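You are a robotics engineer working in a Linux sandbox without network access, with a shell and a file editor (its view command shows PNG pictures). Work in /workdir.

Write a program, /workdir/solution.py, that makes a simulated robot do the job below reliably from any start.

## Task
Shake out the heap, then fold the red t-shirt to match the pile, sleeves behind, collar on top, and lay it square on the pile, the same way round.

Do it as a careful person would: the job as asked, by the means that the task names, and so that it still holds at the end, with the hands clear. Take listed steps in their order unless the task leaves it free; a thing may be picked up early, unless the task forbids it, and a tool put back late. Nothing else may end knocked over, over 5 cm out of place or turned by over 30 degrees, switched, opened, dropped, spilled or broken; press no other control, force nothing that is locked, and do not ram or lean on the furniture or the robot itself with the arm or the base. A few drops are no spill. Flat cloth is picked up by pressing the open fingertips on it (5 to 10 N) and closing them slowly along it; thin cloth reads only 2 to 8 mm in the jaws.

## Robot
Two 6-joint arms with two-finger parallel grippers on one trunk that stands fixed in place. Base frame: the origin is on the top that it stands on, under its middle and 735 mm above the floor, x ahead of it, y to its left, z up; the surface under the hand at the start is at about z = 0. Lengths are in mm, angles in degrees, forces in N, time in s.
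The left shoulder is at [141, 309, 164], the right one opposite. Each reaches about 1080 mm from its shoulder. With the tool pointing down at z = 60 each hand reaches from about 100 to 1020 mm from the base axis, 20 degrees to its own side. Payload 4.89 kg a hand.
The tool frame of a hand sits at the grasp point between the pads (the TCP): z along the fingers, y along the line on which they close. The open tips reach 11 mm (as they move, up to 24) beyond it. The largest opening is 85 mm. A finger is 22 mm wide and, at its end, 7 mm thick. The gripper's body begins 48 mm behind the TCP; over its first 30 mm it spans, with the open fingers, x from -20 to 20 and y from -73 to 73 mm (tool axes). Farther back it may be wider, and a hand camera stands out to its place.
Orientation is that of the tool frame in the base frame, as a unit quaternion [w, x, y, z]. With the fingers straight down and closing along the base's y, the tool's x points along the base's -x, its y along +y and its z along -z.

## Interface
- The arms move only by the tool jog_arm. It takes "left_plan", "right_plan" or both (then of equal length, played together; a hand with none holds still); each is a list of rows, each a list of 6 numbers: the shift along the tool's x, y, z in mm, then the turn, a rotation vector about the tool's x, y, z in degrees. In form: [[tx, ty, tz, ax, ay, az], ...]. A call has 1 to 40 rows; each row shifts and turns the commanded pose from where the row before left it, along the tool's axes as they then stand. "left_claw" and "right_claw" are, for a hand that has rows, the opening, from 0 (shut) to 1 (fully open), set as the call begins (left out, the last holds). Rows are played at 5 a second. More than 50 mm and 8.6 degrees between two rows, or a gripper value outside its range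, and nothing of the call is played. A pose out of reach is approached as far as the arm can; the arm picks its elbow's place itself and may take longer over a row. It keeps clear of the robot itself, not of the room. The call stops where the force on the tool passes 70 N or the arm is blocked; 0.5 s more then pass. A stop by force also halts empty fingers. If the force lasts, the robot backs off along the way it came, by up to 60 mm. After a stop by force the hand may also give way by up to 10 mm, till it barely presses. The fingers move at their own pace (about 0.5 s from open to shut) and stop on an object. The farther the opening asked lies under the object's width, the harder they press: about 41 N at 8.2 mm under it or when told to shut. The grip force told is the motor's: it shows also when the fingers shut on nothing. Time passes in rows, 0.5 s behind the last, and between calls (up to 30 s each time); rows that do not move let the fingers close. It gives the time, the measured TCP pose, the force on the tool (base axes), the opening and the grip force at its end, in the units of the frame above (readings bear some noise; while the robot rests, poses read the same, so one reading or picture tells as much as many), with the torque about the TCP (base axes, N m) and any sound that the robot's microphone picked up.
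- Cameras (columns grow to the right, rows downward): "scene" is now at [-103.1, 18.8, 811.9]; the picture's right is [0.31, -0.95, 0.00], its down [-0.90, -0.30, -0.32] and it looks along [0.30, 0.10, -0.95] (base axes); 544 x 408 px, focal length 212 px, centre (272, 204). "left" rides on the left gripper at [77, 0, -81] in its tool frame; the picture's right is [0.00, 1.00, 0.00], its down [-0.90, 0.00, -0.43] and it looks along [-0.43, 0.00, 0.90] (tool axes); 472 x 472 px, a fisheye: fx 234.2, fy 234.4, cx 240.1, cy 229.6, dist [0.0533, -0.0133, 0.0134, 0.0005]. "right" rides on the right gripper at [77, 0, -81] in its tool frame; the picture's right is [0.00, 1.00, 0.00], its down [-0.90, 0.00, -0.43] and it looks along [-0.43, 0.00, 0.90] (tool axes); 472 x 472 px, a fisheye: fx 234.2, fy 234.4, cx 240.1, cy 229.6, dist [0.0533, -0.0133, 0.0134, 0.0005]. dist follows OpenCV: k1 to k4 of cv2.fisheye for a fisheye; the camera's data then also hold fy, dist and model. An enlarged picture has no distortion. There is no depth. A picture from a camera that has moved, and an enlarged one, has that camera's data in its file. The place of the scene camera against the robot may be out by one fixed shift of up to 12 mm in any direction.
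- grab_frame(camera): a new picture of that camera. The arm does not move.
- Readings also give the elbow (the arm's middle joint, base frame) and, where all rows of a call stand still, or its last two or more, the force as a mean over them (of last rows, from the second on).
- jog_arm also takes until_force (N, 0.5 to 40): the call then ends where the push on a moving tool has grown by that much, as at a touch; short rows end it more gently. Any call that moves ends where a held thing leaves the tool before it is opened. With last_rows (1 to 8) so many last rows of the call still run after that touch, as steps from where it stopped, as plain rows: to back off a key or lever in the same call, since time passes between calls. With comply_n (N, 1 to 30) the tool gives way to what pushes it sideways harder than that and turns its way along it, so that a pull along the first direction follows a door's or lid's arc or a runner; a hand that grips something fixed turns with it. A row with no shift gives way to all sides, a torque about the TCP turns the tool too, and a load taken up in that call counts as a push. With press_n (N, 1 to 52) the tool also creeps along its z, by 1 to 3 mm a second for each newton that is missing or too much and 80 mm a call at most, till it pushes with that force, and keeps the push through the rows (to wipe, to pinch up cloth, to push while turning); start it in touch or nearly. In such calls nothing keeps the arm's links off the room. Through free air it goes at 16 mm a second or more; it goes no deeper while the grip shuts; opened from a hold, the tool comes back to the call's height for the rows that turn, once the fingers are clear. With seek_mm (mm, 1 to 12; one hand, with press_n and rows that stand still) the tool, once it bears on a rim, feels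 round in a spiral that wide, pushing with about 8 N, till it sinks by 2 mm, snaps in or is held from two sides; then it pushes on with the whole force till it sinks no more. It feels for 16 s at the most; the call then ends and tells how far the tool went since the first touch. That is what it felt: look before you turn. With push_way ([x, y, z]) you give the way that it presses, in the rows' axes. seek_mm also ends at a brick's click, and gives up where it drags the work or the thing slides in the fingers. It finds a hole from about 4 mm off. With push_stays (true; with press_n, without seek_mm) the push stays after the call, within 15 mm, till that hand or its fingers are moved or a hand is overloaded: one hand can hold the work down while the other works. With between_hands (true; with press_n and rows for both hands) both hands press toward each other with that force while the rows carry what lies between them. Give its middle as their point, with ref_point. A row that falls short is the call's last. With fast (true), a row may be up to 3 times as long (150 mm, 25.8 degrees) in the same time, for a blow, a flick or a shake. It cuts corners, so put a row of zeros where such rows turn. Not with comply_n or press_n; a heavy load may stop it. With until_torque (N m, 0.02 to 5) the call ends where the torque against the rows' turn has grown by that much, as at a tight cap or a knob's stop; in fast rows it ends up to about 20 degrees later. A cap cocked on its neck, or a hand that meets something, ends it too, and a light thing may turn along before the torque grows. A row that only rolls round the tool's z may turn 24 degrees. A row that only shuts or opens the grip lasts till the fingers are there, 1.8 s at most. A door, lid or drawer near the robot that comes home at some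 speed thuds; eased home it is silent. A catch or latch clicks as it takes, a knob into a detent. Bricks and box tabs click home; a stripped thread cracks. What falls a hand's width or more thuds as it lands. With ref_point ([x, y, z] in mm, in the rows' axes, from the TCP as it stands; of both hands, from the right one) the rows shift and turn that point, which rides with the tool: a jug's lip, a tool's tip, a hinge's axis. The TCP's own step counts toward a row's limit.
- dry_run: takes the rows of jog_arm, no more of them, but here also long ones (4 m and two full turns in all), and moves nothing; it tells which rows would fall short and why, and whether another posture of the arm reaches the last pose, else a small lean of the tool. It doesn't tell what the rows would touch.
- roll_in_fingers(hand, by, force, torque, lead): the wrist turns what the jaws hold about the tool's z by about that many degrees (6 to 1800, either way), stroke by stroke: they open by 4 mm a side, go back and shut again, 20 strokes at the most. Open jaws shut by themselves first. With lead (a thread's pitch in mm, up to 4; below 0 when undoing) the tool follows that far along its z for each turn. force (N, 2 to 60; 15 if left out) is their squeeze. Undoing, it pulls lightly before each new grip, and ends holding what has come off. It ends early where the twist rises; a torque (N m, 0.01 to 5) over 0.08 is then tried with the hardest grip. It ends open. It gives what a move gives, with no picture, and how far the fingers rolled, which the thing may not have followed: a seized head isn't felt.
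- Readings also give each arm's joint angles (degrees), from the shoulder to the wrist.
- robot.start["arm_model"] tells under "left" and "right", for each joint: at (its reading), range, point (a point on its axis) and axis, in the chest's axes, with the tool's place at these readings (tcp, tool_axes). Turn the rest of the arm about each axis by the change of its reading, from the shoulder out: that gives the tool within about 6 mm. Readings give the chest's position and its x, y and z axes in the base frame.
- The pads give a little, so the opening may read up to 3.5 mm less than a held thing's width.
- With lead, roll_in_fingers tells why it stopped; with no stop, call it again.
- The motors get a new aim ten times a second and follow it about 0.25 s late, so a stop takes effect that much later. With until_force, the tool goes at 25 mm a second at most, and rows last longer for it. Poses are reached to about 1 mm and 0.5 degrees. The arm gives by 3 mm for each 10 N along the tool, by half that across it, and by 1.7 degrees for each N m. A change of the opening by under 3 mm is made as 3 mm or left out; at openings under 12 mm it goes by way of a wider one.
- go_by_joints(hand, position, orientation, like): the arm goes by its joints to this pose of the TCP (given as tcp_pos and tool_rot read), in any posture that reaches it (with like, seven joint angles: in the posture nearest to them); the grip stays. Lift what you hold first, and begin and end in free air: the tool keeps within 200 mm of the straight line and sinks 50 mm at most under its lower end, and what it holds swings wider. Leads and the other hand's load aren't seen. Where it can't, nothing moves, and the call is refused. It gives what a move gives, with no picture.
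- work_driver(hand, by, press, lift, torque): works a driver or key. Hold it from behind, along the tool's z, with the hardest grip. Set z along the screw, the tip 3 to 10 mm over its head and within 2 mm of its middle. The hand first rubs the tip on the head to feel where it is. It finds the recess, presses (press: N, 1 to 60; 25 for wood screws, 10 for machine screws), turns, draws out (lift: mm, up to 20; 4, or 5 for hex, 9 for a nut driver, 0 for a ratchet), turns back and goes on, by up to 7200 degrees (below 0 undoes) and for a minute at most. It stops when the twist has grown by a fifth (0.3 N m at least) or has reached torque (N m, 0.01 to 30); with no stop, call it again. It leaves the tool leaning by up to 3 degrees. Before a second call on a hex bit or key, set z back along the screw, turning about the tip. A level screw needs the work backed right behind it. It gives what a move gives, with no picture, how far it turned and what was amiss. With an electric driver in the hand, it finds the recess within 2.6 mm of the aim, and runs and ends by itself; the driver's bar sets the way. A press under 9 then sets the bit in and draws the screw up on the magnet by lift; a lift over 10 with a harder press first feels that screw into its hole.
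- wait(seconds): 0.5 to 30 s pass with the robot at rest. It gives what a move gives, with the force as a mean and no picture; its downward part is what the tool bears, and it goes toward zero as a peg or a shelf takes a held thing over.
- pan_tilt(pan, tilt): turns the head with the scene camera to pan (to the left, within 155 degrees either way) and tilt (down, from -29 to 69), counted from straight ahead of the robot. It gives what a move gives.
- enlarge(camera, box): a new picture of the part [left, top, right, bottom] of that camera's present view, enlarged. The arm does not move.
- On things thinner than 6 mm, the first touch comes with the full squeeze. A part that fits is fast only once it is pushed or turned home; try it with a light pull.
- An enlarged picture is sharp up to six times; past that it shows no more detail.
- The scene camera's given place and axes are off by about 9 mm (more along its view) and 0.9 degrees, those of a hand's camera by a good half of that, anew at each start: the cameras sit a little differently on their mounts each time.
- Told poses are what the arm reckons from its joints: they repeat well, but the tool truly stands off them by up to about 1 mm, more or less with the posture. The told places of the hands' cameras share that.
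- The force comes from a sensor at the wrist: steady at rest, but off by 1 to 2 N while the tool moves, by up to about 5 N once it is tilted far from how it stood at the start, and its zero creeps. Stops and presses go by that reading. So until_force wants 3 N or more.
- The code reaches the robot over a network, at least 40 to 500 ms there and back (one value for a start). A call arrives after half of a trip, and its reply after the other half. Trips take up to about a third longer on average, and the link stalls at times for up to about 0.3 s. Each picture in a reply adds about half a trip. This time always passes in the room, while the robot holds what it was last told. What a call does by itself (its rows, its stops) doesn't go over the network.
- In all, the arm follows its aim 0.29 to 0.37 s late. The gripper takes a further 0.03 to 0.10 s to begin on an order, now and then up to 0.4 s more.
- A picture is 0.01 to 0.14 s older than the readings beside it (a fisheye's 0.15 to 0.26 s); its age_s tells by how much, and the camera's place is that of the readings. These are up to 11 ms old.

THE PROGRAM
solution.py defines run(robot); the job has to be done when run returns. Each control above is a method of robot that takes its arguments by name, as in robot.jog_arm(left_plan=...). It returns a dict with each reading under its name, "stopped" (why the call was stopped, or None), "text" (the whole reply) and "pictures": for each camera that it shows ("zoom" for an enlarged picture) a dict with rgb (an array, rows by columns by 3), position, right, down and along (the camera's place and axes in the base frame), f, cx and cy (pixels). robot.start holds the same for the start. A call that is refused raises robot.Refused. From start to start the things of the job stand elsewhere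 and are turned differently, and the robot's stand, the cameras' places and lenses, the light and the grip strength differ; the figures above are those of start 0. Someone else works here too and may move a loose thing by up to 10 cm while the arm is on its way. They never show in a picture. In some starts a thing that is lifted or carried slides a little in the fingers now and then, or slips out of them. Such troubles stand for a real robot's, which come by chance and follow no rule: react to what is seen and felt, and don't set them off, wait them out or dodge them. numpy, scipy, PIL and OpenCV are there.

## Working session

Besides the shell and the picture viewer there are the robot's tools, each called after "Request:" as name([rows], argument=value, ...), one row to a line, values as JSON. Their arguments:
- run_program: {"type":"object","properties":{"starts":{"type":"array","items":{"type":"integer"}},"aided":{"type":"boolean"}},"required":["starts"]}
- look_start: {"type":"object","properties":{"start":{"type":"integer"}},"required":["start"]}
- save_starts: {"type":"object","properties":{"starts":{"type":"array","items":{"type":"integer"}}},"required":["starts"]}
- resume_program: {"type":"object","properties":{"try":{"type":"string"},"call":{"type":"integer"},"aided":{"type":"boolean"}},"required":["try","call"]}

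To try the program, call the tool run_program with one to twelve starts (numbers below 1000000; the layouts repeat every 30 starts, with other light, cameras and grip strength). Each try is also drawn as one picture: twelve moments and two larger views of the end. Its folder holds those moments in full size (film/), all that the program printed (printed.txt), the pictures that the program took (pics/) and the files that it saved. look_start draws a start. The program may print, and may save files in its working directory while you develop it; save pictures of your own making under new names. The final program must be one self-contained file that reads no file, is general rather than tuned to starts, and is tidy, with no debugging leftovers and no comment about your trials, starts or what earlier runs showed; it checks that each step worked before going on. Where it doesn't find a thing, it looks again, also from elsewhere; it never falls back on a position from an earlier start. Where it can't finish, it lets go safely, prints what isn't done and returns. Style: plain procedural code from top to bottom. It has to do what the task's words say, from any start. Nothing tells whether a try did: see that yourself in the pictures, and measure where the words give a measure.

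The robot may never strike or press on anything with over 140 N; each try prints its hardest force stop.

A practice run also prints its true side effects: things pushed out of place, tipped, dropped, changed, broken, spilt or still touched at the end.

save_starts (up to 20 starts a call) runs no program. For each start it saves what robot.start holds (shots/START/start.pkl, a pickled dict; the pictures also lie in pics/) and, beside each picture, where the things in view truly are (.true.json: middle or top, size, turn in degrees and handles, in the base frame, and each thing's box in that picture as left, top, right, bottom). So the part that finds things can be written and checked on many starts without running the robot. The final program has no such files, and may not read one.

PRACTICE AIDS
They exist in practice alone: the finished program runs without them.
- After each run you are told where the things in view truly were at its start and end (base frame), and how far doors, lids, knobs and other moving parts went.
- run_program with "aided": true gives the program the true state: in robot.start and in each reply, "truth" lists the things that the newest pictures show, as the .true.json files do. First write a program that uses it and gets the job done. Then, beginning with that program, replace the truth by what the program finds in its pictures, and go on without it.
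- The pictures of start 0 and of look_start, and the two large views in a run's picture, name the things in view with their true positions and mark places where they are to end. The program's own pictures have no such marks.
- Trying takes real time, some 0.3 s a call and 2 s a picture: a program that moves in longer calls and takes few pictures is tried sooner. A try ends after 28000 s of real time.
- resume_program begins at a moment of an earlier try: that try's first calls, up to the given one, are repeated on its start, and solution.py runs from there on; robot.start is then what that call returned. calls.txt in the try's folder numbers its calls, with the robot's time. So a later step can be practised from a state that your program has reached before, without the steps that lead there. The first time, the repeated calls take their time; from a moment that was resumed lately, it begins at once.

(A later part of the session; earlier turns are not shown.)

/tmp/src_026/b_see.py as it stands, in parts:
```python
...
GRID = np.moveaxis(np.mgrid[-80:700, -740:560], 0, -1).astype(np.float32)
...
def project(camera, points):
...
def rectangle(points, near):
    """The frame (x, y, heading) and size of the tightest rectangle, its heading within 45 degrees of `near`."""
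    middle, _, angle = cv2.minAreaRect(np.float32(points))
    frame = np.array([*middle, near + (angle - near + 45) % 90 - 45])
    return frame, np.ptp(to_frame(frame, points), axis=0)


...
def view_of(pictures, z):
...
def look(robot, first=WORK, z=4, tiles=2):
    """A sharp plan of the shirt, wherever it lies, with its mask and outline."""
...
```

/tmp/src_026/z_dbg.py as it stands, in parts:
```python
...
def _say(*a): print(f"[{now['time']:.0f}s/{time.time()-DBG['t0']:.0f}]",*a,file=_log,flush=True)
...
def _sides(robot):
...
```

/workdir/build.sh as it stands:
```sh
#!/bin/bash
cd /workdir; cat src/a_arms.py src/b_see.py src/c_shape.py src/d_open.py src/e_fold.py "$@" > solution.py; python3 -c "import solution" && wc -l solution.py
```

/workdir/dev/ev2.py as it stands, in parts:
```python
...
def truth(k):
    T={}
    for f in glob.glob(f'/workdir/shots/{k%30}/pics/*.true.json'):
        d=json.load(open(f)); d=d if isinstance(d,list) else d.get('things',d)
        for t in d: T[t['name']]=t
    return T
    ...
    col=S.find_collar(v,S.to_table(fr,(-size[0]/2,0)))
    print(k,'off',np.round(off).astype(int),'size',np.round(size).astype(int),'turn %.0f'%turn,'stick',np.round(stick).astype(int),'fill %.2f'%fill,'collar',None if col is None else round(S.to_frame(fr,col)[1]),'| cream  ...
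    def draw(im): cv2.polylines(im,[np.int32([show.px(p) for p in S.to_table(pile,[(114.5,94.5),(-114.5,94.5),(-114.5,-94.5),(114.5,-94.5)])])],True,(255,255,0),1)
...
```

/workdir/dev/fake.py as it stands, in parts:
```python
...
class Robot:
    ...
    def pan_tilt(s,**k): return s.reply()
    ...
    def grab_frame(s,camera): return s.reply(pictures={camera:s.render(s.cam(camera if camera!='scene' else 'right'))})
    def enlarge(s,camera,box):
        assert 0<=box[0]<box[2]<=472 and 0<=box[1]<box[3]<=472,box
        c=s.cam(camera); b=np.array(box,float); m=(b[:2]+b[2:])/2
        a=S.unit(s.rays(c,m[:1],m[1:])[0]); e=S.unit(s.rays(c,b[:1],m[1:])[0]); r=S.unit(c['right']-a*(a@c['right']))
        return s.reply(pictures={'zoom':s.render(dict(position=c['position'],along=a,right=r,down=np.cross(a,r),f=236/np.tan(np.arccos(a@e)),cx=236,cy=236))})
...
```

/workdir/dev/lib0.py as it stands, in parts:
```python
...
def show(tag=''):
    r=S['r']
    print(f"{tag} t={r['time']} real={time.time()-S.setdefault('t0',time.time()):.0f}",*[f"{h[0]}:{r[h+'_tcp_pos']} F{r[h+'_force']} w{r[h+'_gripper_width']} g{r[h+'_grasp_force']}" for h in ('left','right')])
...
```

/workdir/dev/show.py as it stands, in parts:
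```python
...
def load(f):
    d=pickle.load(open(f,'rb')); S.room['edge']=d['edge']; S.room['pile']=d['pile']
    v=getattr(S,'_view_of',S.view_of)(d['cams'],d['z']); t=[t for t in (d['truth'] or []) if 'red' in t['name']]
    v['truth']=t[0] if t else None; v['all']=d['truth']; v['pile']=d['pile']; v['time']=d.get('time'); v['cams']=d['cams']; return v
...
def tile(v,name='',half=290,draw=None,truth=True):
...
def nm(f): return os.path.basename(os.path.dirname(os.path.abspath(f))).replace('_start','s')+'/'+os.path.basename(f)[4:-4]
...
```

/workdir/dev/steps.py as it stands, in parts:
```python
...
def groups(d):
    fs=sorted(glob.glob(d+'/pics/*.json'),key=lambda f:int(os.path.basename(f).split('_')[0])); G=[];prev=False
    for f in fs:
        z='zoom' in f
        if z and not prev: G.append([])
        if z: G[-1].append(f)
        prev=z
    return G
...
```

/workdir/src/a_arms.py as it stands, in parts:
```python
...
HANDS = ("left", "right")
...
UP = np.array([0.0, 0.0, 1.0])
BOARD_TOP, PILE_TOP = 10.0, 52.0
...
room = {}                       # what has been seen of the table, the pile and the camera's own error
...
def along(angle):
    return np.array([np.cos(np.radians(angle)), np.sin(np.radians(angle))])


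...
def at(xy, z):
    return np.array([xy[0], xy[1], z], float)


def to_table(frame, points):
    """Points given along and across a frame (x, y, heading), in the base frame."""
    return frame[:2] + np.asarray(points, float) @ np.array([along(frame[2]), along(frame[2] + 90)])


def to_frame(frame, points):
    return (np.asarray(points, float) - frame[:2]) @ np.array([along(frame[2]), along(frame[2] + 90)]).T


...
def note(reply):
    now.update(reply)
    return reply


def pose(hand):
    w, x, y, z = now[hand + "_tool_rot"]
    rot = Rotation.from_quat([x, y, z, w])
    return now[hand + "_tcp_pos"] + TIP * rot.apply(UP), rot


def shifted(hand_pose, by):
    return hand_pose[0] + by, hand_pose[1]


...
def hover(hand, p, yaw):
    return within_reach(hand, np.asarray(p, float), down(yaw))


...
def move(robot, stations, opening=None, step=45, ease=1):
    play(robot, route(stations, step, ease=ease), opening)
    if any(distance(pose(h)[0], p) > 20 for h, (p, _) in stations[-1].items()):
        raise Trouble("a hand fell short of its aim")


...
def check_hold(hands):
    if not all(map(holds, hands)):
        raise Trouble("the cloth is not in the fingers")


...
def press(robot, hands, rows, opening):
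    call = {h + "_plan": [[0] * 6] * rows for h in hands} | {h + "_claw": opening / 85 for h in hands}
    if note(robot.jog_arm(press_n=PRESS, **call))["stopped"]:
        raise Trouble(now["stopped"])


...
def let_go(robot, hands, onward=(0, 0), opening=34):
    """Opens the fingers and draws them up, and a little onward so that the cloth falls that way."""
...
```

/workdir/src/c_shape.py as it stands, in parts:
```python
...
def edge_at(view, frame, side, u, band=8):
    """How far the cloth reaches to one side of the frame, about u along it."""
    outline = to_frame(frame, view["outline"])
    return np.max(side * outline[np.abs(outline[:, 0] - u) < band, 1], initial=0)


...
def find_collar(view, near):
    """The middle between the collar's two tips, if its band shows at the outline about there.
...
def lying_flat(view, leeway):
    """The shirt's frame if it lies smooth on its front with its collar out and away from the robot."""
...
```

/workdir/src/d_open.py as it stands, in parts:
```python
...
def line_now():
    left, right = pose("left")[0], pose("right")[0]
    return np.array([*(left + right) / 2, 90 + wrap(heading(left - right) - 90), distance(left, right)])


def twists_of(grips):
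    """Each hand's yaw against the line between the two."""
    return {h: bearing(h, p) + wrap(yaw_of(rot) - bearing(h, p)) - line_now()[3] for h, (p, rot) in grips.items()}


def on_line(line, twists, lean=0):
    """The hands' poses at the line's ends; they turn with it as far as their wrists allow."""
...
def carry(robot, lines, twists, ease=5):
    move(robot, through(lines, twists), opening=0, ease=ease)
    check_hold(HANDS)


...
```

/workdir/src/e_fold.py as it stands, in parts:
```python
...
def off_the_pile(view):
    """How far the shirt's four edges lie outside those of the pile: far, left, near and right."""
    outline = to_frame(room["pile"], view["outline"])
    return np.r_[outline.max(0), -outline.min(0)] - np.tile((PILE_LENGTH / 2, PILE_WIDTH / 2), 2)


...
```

View /tmp/t.png

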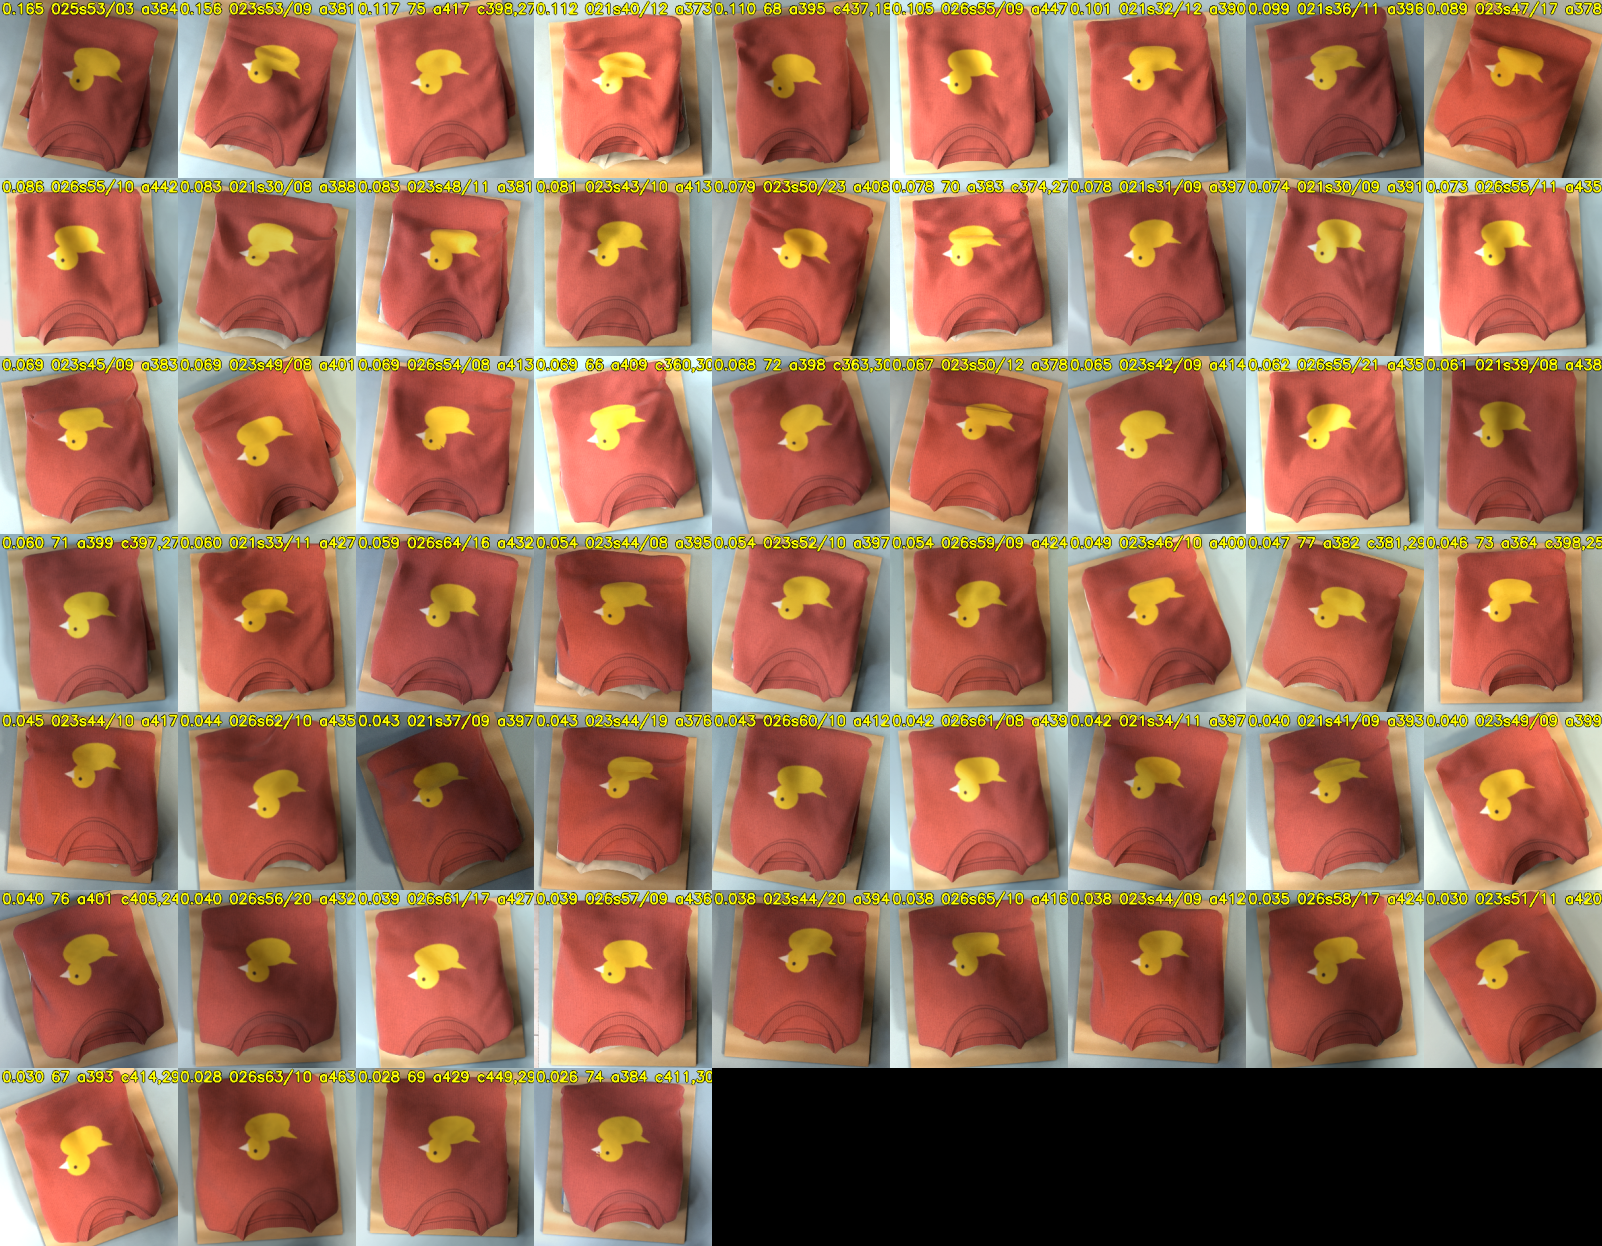

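```bash
cd /workdir; tail -28 runs/027_start70/calls.txt | tr '\n' ';'; echo; tail -26 runs/027_start68/calls.txt | tr '\n' ';'; cat > /tmp/err.py <<'E'
import sys; sys.argv=['x']; sys.path.insert(0,'/workdir/dev')
exec(open('/workdir/dev/ev2.py').read().split('ims=[]')[0])
for k in (70,68,66):
    T=truth(k); print(k,[(n,t['centre'],t['yaw']) for n,t in T.items() if 'cream' in n or 'board' in n])
E
python3 /tmp/err.py
```

```text
107 205.0 s enlarge;108 205.4 s dry_run;109 209.7 s jog_arm;110 211.8 s jog_arm;111 213.4 s jog_arm;112 216.7 s jog_arm;113 218.8 s jog_arm;114 223.6 s jog_arm;115 223.8 s grab_frame;116 228.0 s jog_arm;117 228.2 s grab_frame;118 228.6 s enlarge;119 229.0 s dry_run;120 233.8 s jog_arm;121 235.9 s jog_arm;122 238.1 s jog_arm;123 240.6 s jog_arm;124 244.5 s jog_arm;125 248.3 s jog_arm;126 250.2 s jog_arm;127 253.4 s jog_arm;128 253.5 s grab_frame;129 254.8 s jog_arm;130 254.9 s grab_frame;131 255.3 s enlarge;132 255.6 s enlarge;133 255.8 s enlarge;134 256.0 s enlarge;
123 235.2 s jog_arm;124 237.2 s jog_arm;125 241.0 s jog_arm;126 243.2 s jog_arm;127 248.2 s jog_arm;128 248.4 s grab_frame;129 252.2 s jog_arm;130 252.4 s grab_frame;131 252.9 s enlarge;132 253.4 s dry_run;133 257.4 s jog_arm;134 259.6 s jog_arm;135 261.4 s jog_arm;136 267.5 s jog_arm;137 270.1 s jog_arm;138 273.9 s jog_arm;139 278.0 s jog_arm;140 279.9 s jog_arm;141 283.3 s jog_arm;142 283.5 s grab_frame;143 284.7 s jog_arm;144 284.9 s grab_frame;145 285.4 s enlarge;146 285.7 s enlarge;147 286.0 s enlarge;148 286.3 s enlarge;70 [('folded cream t-shirt', [373.0, 273.0, 41.0], 95.0), ('linen board', [373.0, 279.0, 5.0], 94.0)]
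68 [('folded cream t-shirt', [439.0, 182.0, 41.0], 99.0), ('linen board', [439.0, 187.0, 5.0], 97.0)]
66 [('folded cream t-shirt', [353.0, 308.0, 41.0], 100.0), ('linen board', [354.0, 313.0, 5.0], 99.0)]
```

```bash
cd /workdir; sed -i "s/'pics',len(fs))/'pics',len(fs),'err',np.round(S.down(0).inv().apply(err),1))/" dev/ev2.py; python3 dev/ev2.py runs/027_start{70,68,66} | sed 's/.*err/err/'
cat > src/z_lay.py <<'E'

# ---- lay experiments
def snap(robot,name,c):
    pic,=note(robot.grab_frame(camera='scene'))['pictures'].values()
    c=project(pic,c); c=np.clip(c,(60,60),(484,348))
    z,=note(robot.enlarge(camera='scene',box=[int(v) for v in (*(c-50),*(c+50))]))['pictures'].values()
    cv2.imwrite(name+'.png',z['rgb'][...,::-1])
def _fing(): return ' '.join(str(np.round(pose(h)[1].apply(UP),2)) for h in HANDS)
def lay_on_pile(robot, length, twists):
    pile, high, (x, y, _, line, span) = room["pile"], PILE_TOP + length + 25, line_now()
    def over(short, z):
        return np.array([*to_table(pile, (length / 2 - END - short, 0)), z, pile[2] + 90, span+WIDER])
    laying=LAYING(length)
    carry(robot, [(x, y, high, line, span), over(laying[0][0]+5, high)], twists)
    move(robot, [on_line(over(short, PILE_TOP + z), twists, lean) for short, z, lean in laying], step=STEP, ease=3)
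    check_hold(HANDS); _say(_fing()); snap(robot,'hang3',at(pile[:2],70))
    let_go(robot, HANDS, along(pile[2]), opening=OPEN)
def run(robot):
    note(robot.start)
    room.update({'edge':622,'camera error':np.array(CAMERR),'pile':np.array(PILE),'board':np.all(np.abs(to_frame(np.array(PILE),GRID))<(140,125),-1)})
    robot.pan_tilt(pan=20,tilt=50); _say('line',np.round(line_now()))
    length=line_now()[2]-39
    lay_on_pile(robot,length,twists_of({h:pose(h) for h in HANDS}))
    view = look(robot, room["pile"][:2], z=PILE_TOP + 14); off_the_pile(view)
    if PAT:
        p=at(to_table(room['pile'],(-35,0)),PILE_TOP+55); g=hover('right',p,room['pile'][2])
        move(robot,[{'right':g}],60); press(robot,['right'],8,60); move(robot,[{'right':shifted(g,60*UP)}])
        view = look(robot, room["pile"][:2], z=PILE_TOP + 14); off_the_pile(view)
    _sides(robot)
END,WIDER,STEP,OPEN,PAT=24,0,30,36,False
LAYING=lambda L:((L-5,L-12,0),(0.72*L,0.62*L,15),(75,70,30),(30,35,30),(0,20,30))
E
```

```text
err [6.1 0.8 6.9]
err [ 2.7  0.7 -4.8]
err [-3.  -1.5  0.6]
```

```bash
cd /workdir; cat > src/z_70.py <<'E'
CAMERR,PILE=(6.1,0.8,6.9),(374,274,5)
PAT=True
LAYING=lambda L:((L-5,L-12,0),(0.72*L,0.62*L,15),(75,70,35),(35,35,50),(0,24,55))
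E
./build.sh src/z_dbg.py src/z_lay.py src/z_70.py; rm -f log.txt
```

```text
1140 solution.py
```

Request:
resume_program(try="027_start70", call=123, aided=true)

```text
start 70: the program ran to its end; ended at 273 s after 25 calls; force stops 0; side effects: none; picture: runs/028_start70/film.png
truly, at the start (base frame, mm): red t-shirt middle [117.0, 111.0, 32.0], its own corners (two of the hem, then the upper outer ends) [[196.0, 115.0, 1.0], [124.0, 106.0, 1.0], [68.0, 209.0, 1.0], [172.0, 34.0, 1.0]], the middle of its top edge [33.0, 133.0, 5.0], 21% lying open; folded cream t-shirt middle [373.0, 273.0, 41.0], turned 95.0 degrees; folded blue t-shirt middle [371.0, 279.0, 20.0], turned 93.0 degrees; linen board middle [373.0, 279.0, 5.0], turned 94.0 degrees
truly, at the end (base frame, mm): red t-shirt middle [385.0, 279.0, 66.0], its own corners (two of the hem, then the upper outer ends) [[301.0, 219.0, 62.0], [290.0, 319.0, 56.0], [336.0, 267.0, 67.0], [353.0, 301.0, 71.0]], the middle of its top edge [276.0, 271.0, 53.0], 28% lying open; folded cream t-shirt middle [373.0, 273.0, 41.0], turned 95.0 degrees
```

```bash
cd /workdir; cat > dev/lay.py <<'E'
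import sys,glob; sys.path.insert(0,'/workdir/dev')
import show,cv2,numpy as np
rows=[]
for d in sys.argv[1:]:
    t=[cv2.resize(show.tile(show.load(f),show.nm(f),150,truth=False),(390,390)) for f in sorted(glob.glob(d+'/view*.pkl'))]
    t=[cv2.resize(cv2.imread(d+'/hang3.png'),(390,390))]+(t+t)[:2]+[cv2.resize(cv2.imread(d+'/side.png')[::-1,::-1],(390,390))]; rows.append(np.hstack(t))
cv2.imwrite('/tmp/t.png',np.vstack(rows))
E
cat runs/028_start70/log.txt; python3 dev/ev.py runs/028*; python3 dev/lay.py runs/028*
```

```text
[241s/1506] line [ 534. -133.  249.   91.  131.]
[250s/1643] [-0.82 -0.07 -0.57] [-0.73  0.06 -0.68]
[250s/1652]   release l:[449, 347, 76] Fz5.5 w6.9 g24.5 r:[462, 216, 77] Fz-1.4 w6.9 g30.0
[256s/1686] view 1 area 405 front True open 0.28 top 89.0
[256s/1686] off pile [ 3.  9. -3.  6.]
[263s/1700]   pressed [(79, 0.2)]
[266s/1716] view 2 area 405 front True open 0.28 top 89.0
[266s/1716] off pile [ 3.  9. -2.  6.]
028_start70 off [ 4 10 -3  5] size [226 204] turn 3 stick [1 9 5] fill 0.88 neck [-101    5] 53 top 89.0 hem [[-83, -49], [-80, 51]] tsize None
```

View /tmp/t.png

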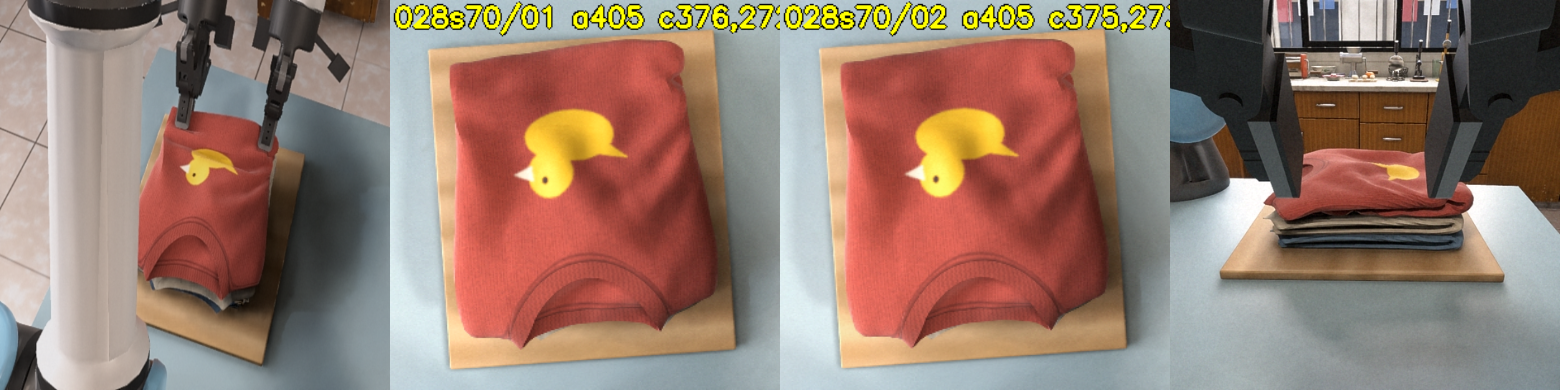

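```bash
cd /workdir; cat > src/z_70.py <<'E'
CAMERR,PILE=(6.1,0.8,6.9),(374,274,5)
E
./build.sh src/z_dbg.py src/z_lay.py src/z_70.py; rm -f log.txt
```

```text
1138 solution.py
```

Request:
resume_program(try="027_start70", call=123, aided=true)

```text
start 70: the program ran to its end; ended at 263 s after 16 calls; force stops 0; side effects: none; picture: runs/029_start70/film.png
truly, at the start (base frame, mm): red t-shirt middle [117.0, 111.0, 32.0], its own corners (two of the hem, then the upper outer ends) [[196.0, 115.0, 1.0], [124.0, 106.0, 1.0], [68.0, 209.0, 1.0], [172.0, 34.0, 1.0]], the middle of its top edge [33.0, 133.0, 5.0], 21% lying open; folded cream t-shirt middle [373.0, 273.0, 41.0], turned 95.0 degrees; folded blue t-shirt middle [371.0, 279.0, 20.0], turned 93.0 degrees; linen board middle [373.0, 279.0, 5.0], turned 94.0 degrees
truly, at the end (base frame, mm): red t-shirt middle [387.0, 279.0, 66.0], its own corners (two of the hem, then the upper outer ends) [[303.0, 222.0, 62.0], [296.0, 318.0, 57.0], [340.0, 266.0, 64.0], [344.0, 303.0, 67.0]], the middle of its top edge [278.0, 269.0, 53.0], 28% lying open; folded cream t-shirt middle [373.0, 273.0, 41.0], turned 95.0 degrees
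```

```bash
cd /workdir; cat > src/z_70.py <<'E'
CAMERR,PILE=(6.1,0.8,6.9),(374,274,5)
LAYING=lambda L:((L+5,L-12,0),(0.66*L,0.66*L,20),(60,85,40),(22,50,55),(0,26,55))
E
./build.sh src/z_dbg.py src/z_lay.py src/z_70.py; rm -f log.txt
```

```text
1139 solution.py
```

Request:
resume_program(try="027_start70", call=123, aided=true)

```text
start 70: the program ran to its end; ended at 264 s after 16 calls; force stops 0; side effects: none; picture: runs/030_start70/film.png
truly, at the start (base frame, mm): red t-shirt middle [117.0, 111.0, 32.0], its own corners (two of the hem, then the upper outer ends) [[196.0, 115.0, 1.0], [124.0, 106.0, 1.0], [68.0, 209.0, 1.0], [172.0, 34.0, 1.0]], the middle of its top edge [33.0, 133.0, 5.0], 21% lying open; folded cream t-shirt middle [373.0, 273.0, 41.0], turned 95.0 degrees; folded blue t-shirt middle [371.0, 279.0, 20.0], turned 93.0 degrees; linen board middle [373.0, 279.0, 5.0], turned 94.0 degrees
truly, at the end (base frame, mm): red t-shirt middle [384.0, 280.0, 66.0], its own corners (two of the hem, then the upper outer ends) [[299.0, 221.0, 60.0], [291.0, 318.0, 56.0], [331.0, 265.0, 67.0], [342.0, 304.0, 63.0]], the middle of its top edge [276.0, 272.0, 53.0], 28% lying open; folded cream t-shirt middle [373.0, 273.0, 41.0], turned 95.0 degrees
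```

```bash
cd /workdir; grep -h -E "release|\[-" runs/029*/log.txt runs/030*/log.txt; python3 dev/ev.py runs/029* runs/030*; python3 dev/lay.py runs/029* runs/030*
```

```text
[250s/214] [-0.51 -0.04 -0.86] [-0.49 -0.04 -0.87]
[250s/222]   release l:[449, 348, 71] Fz3.2 w6.9 g24.9 r:[462, 216, 73] Fz0.6 w7.3 g30.9
[250s/104] [-0.82 -0.07 -0.57] [-0.72  0.06 -0.69]
[250s/111]   release l:[449, 347, 78] Fz6.4 w6.9 g24.5 r:[461, 217, 79] Fz-2.1 w6.9 g30.0
029_start70 off [ 4 11 -5  7] size [224 207] turn 4 stick [ 1 10  5] fill 0.87 neck [-100    5] 53 top 88.0 hem [[-83, -45], [-75, 51]] tsize None
030_start70 off [ 4 11 -2  5] size [227 205] turn 3 stick [2 9 5] fill 0.87 neck [-100    6] 53 top 87.0 hem [[-84, -48], [-79, 50]] tsize None
```

View /tmp/t.png

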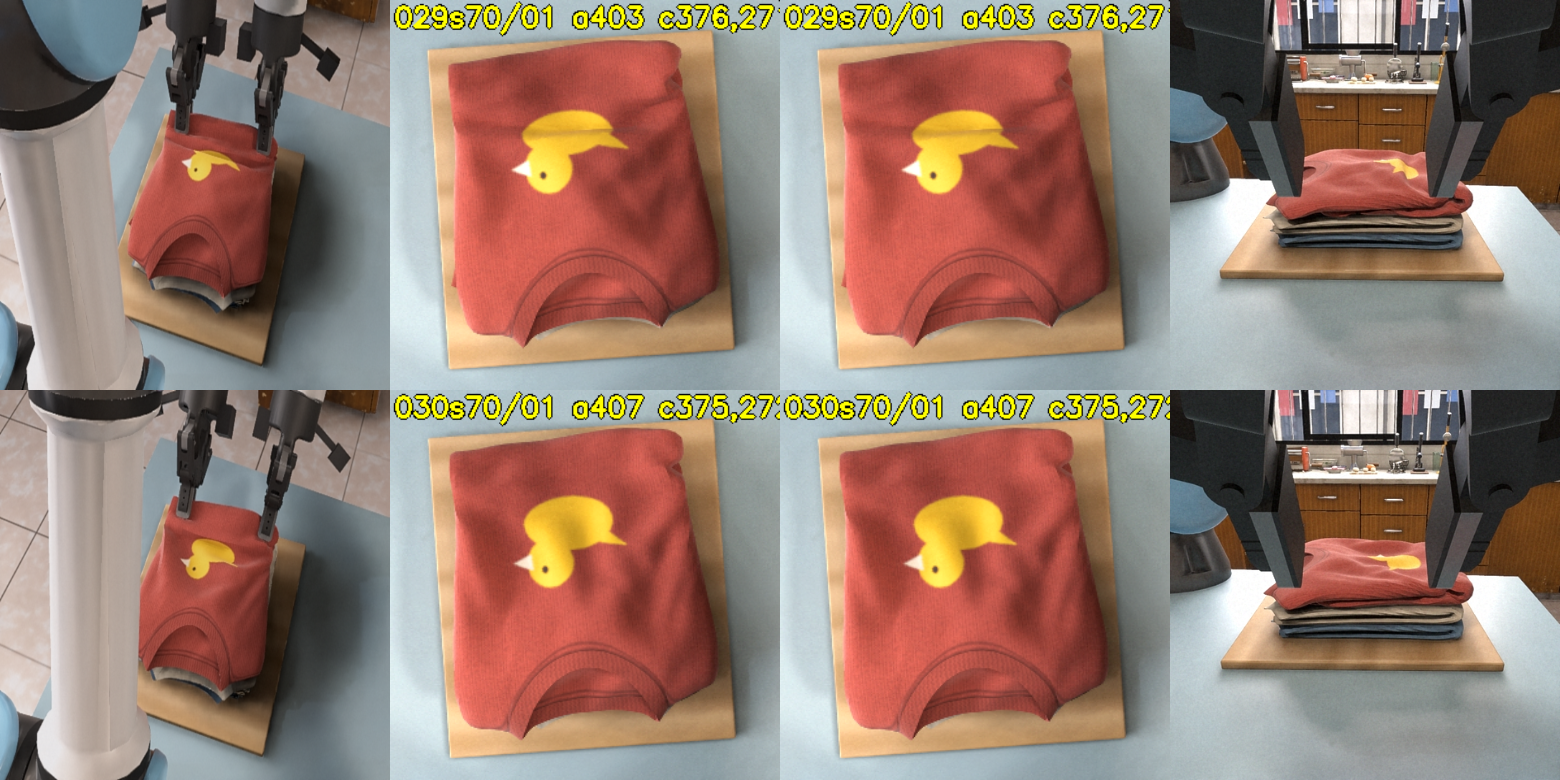

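```bash
cd /workdir; cat dev/fake.py | head -60; cat /tmp/fk4.py; python3 - <<'E'
import json,numpy as np,cv2
c=json.load(open('start0/pics/000_scene.json')); im=cv2.imread('start0/pics/000_scene.png')
import sys; sys.path.insert(0,'.'); 
import solution as S
c['rgb']=im
big=cv2.resize(im,None,fx=2.4,fy=2.4)
for x in range(600,2001,200):
  for y in range(-600,1201,200):
    p=S.project(c,np.array([x,y,-735.]))*2.4; cv2.circle(big,(int(p[0]),int(p[1])),3,(0,0,255),-1)
    if y in(0,600): cv2.putText(big,f'{x},{y}',(int(p[0]),int(p[1])),0,0.4,(0,255,255),1)
cv2.imwrite('/tmp/t.png',big[:560])
E
rm -f log.txt
```

```text
import sys,glob,json,pickle,os,time
sys.path.insert(0,'/workdir'); sys.path.insert(0,'/workdir/dev')
import numpy as np,cv2,geo
from scipy.spatial.transform import Rotation as R
import solution as S
class Refused(Exception): pass
DIST=[0.0533,-0.0133,0.0134,0.0005]
def tex(files,z=4,dx=0,dy=0,rot=0):
    S.room.setdefault('edge',615)
    p=S.plan_of([geo.load(f) for f in files],z); m=S.shirt_masks(p)[0]
    M=cv2.getRotationMatrix2D((550,480),rot,1); M[:,2]+=(dy,dx)
    return cv2.warpAffine(p,M,(1300,780)),cv2.warpAffine(np.uint8(m),M,(1300,780))
class Robot:
    Refused=Refused
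    def __init__(s,k,scenes):
        s.start=pickle.load(open(f'/workdir/shots/{k}/start.pkl','rb')); s.t=0; s.scenes=scenes; s.i=0
        T={x['name']:x for x in json.load(open(f'/workdir/shots/{k}/pics/000_scene.true.json'))['things']}
        s.pile=np.r_[T['folded cream t-shirt']['centre'][:2],T['folded cream t-shirt']['yaw']-90]; s.board=np.r_[T['linen board']['centre'][:2],T['linen board']['yaw']-90]
        s.p={h:np.array(s.start[h+'_tcp_pos']) for h in S.HANDS}; s.r={h:R.from_quat(np.roll(s.start[h+'_tool_rot'],-1)) for h in S.HANDS}; s.w={h:85 for h in S.HANDS}; s.rest=None; s.bad=set()
    def reply(s,**k):
        d={'time':s.t,'stopped':None,'text':'every row is in reach','pictures':{}}
        u=S.unit(s.p['left']-s.p['right']); f=0.07*max(0,np.linalg.norm(s.p['left']-s.p['right'])-s.rest) if s.rest else 0
        for h in S.HANDS: d.update({h+'_tcp_pos':s.p[h].round(1).tolist(),h+'_tool_rot':np.roll(s.r[h].as_quat(),1).tolist(),h+'_gripper_width':s.w[h],h+'_grasp_force':0,h+'_force':(-S.SIDE[h]*u*f).round(1).tolist()})
        d.update(k); return d
    def jog_arm(s,fast=False,until_force=None,press_n=None,**k):
        n={len(k[h+'_plan']) for h in S.HANDS if h+'_plan' in k}; assert len(n)==1 and 1<=max(n)<=40,n
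        json.dumps(k)
        was=any(w<10 for w in s.w.values())
        for h in S.HANDS:
            if h+'_claw' in k: s.w[h]=max(4,85*k[h+'_claw'])
        if was and not any(w<10 for w in s.w.values()): s.i+=1; s.rest=None
        if not was and all(w<10 for w in s.w.values()): s.rest=np.linalg.norm(s.p['left']-s.p['right'])+15
        for j in range(max(n)):
            for h in S.HANDS:
                if h+'_plan' not in k: continue
                row=np.array(k[h+'_plan'][j]); m=3 if fast else 1
                assert np.linalg.norm(row[:3])<=50*m and np.linalg.norm(row[3:])<=8.6*m,(row,np.linalg.norm(row[:3]),np.linalg.norm(row[3:]))
                s.p[h]=s.p[h]+s.r[h].apply(row[:3]); s.r[h]=s.r[h]*R.from_rotvec(row[3:],degrees=True)
                P=(s.p[h]+23*s.r[h].apply([0,0,1]),s.r[h]); J=S.joints(h,*P); rad,sp,ex,ro=S.distance(J[4][:2],J[0][:2]),S.distance(J[2],J[0]),J[1][0],S.roll_of(h,*P)
                if rad<150 or not 150<sp<810 or abs(ro)>172 or (h=='left' and ex<-100):
                    key=(h,s.i,round(s.t))
                    if key not in s.bad: print('   !!',h,'scene',s.i,np.round(s.p[h]),np.round([rad,sp,ex,ro])); s.bad.add(key)
            d=S.clearance({h:(s.p[h]+23*s.r[h].apply([0,0,1]),s.r[h]) for h in S.HANDS})
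            if d<8 and ('c',round(s.t)) not in s.bad: s.bad.add(('c',round(s.t))); print('   !! clearance',round(d),'scene',s.i,np.round(s.p['left']),np.round(s.p['right']))
        s.t+=0.2*max(n)+0.7
        if press_n:
            if max(n)==7:
                for h in S.HANDS:
                    if h+'_plan' in k: s.p[h]=s.p[h]+s.r[h].apply([0,0,11])
            return s.reply(left_force=[0,0,8],right_force=[0,0,8])
        return s.reply()
    def dry_run(s,**k):
        for r in k.values():
            r=np.array(r); assert len(r)<=40 and np.linalg.norm(r[:,:3],axis=1).sum()<4000 and np.linalg.norm(r[:,3:],axis=1).sum()<720
        return {'text':'every row is in reach'}
    def pan_tilt(s,**k): return s.reply()
    def wait(s,seconds): s.t+=seconds; return s.reply()
    def cam(s,h):
        r=s.r[h]; return dict(position=s.p[h]+r.apply([77,0,-81]),right=r.apply([0,1,0]),down=r.apply(S.unit([-.9,0,-.43])),along=r.apply(S.unit([-.43,0,.9])),f=234.2,fy=234.4,cx=240.1,cy=229.6,dist=DIST,model='fisheye')
    def rays(s,c,u,v):
import sys,os,glob
sys.path.insert(0,'/workdir'); sys.path.insert(0,'/workdir/dev')
os.chdir('/tmp/fk')
import numpy as np,cv2
import fake, solution as S, show
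D='/workdir/runs/'
def tv(f):
    v=show.load(D+f+'.pkl'); return np.float32(v['plan']),np.uint8(v['mask'])
sc=[tv(f'023_start53/view0{k}') for k in (5,6,7,8,9)]
S.snap=lambda *a:print([(np.round(S.pose(h)[0]),np.round(S.pose(h)[1].apply(S.UP),2)) for h in S.HANDS])
rb=fake.Robot(23,sc); rb.i={'flat':0,'sides':2,'hem':3}[S.STAGE]; S.room.clear(); S.run(rb)
```

View /tmp/t.png

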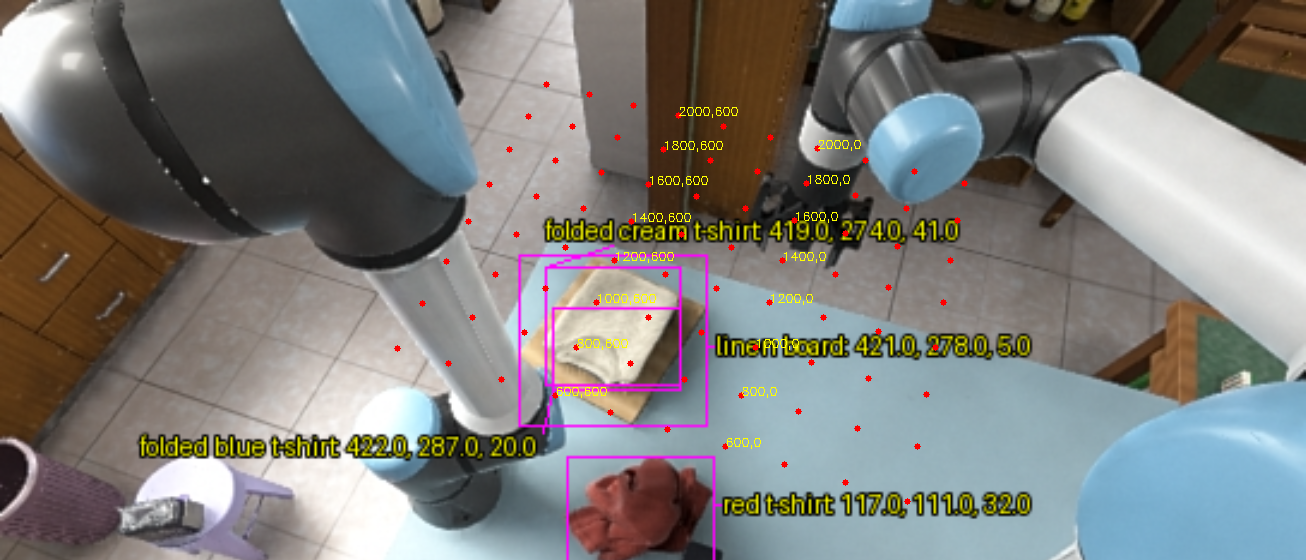

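```bash
cd /workdir; ./build.sh; cat > dev/stripm.py <<'E'
import sys,glob,re,os,pickle; sys.path.insert(0,'/workdir/dev')
import show,steps,numpy as np
S=show.S
def one(name,b,fr,top,a):
    e=np.array([[S.edge_at(b,fr,s,u) for u in (280,320,360)] for s in (1,-1)]).mean(1); o=S.to_frame(fr,b['outline']); mid=(e[0]-e[1])/2
    c=S.find_collar(b,S.to_table(fr,(o[:,0].max()-3,mid)))
    tf,sz=S.rectangle(top['outline'],a); tc=S.find_collar(top,S.to_table(tf,(-sz[0]/2,0)))
    print(name,'strip w %.0f'%e.sum(),'hem w %.0f'%sum(S.edge_at(b,fr,s,40) for s in (1,-1)),'collar',None if c is None else round(S.to_frame(fr,c)[1]-mid),'| final w %.0f'%sz[1],'collar',None if tc is None else round(S.to_frame(tf,tc)[1]))
for d in sys.argv[1:]:
  if os.path.exists(d+'/log.txt'):
    for l in open(d+'/log.txt'):
        m=re.search(r'view (\d+)',l)
        if m: last=int(m.group(1))
        m=re.search(r'flat \[(.*)\]',l)
        if m: fr=np.array(m.group(1).split(),float); k0=last
        if 'fold_hem' in l and os.path.exists(f'{d}/view{k0+4:02d}.pkl'):
            t=show.load(f'{d}/view{k0+4:02d}.pkl'); one(d[-2:],show.load(f'{d}/view{k0+2:02d}.pkl'),fr,t,t['pile'][2])
  else:
    S.room['edge']=630; G=steps.groups(d); k=max(i for i,g in enumerate(G) if len(g)==1)
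    V=[S.view_of([steps.cam(f) for f in g],z) for g,z in ((G[k-3],4),(G[k-1],4),(G[k+1],66))]; fr=S.lying_flat(V[0],2)
    if fr is not None: one(d[-2:],V[1],fr,V[2],5)
E
python3 dev/stripm.py runs/023_start* runs/026_start* runs/027_start*
```

```text
1044 solution.py
42 strip w 176 hem w 174 collar None | final w 207 collar 13
43 strip w 178 hem w 169 collar 0 | final w 199 collar 17
44 strip w 187 hem w 176 collar None | final w 203 collar -12
44 strip w 183 hem w 171 collar None | final w 192 collar -9
45 strip w 174 hem w 174 collar None | final w 195 collar -11
46 strip w 183 hem w 174 collar None | final w 209 collar -8
47 strip w 190 hem w 173 collar None | final w 192 collar 20
48 strip w 171 hem w 176 collar -13 | final w 196 collar 17
49 strip w 162 hem w 172 collar -6 | final w 207 collar 4
50 strip w 179 hem w 174 collar None | final w 192 collar 19
50 strip w 179 hem w 177 collar None | final w 194 collar 19
51 strip w 188 hem w 175 collar None | final w 206 collar 5
52 strip w 179 hem w 173 collar None | final w 192 collar 13
53 strip w 160 hem w 176 collar 1 | final w 200 collar 26
54 strip w 189 hem w 162 collar -14 | final w 204 collar -6
55 strip w 186 hem w 163 collar None | final w 217 collar 17
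55 strip w 192 hem w 179 collar 2 | final w 212 collar 7
56 strip w 196 hem w 172 collar None | final w 211 collar -3
57 strip w 198 hem w 176 collar None | final w 211 collar -3
58 strip w 187 hem w 168 collar -5 | final w 204 collar -3
59 strip w 189 hem w 169 collar -2 | final w 208 collar -1
60 strip w 187 hem w 173 collar -3 | final w 191 collar 16
61 strip w 196 hem w 170 collar None | final w 212 collar -3
61 strip w 191 hem w 176 collar None | final w 207 collar 5
62 strip w 191 hem w 192 collar None | final w 204 collar -18
63 strip w 200 hem w 165 collar None | final w 212 collar -9
64 strip w 186 hem w 165 collar -4 | final w 213 collar -9
65 strip w 193 hem w 168 collar -4 | final w 201 collar 2
66 strip w 181 hem w 153 collar None | final w 203 collar -2
67 strip w 175 hem w 164 collar None | final w 190 collar -3
68 strip w 166 hem w 169 collar -7 | final w 202 collar 8
69 strip w 180 hem w 169 collar None | final w 199 collar -3
70 strip w 184 hem w 169 collar 7 | final w 200 collar 3
71 strip w 171 hem w 173 collar None | final w 192 collar 0
72 strip w 181 hem w 168 collar None | final w 198 collar -4
73 strip w 176 hem w 161 collar -9 | final w 189 collar -10
74 strip w 176 hem w 172 collar None | final w 187 collar -3
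75 strip w 181 hem w 170 collar None | final w 203 collar 12
76 strip w 176 hem w 158 collar None | final w 197 collar -1
77 strip w 182 hem w 167 collar -3 | final w 188 collar 21
```

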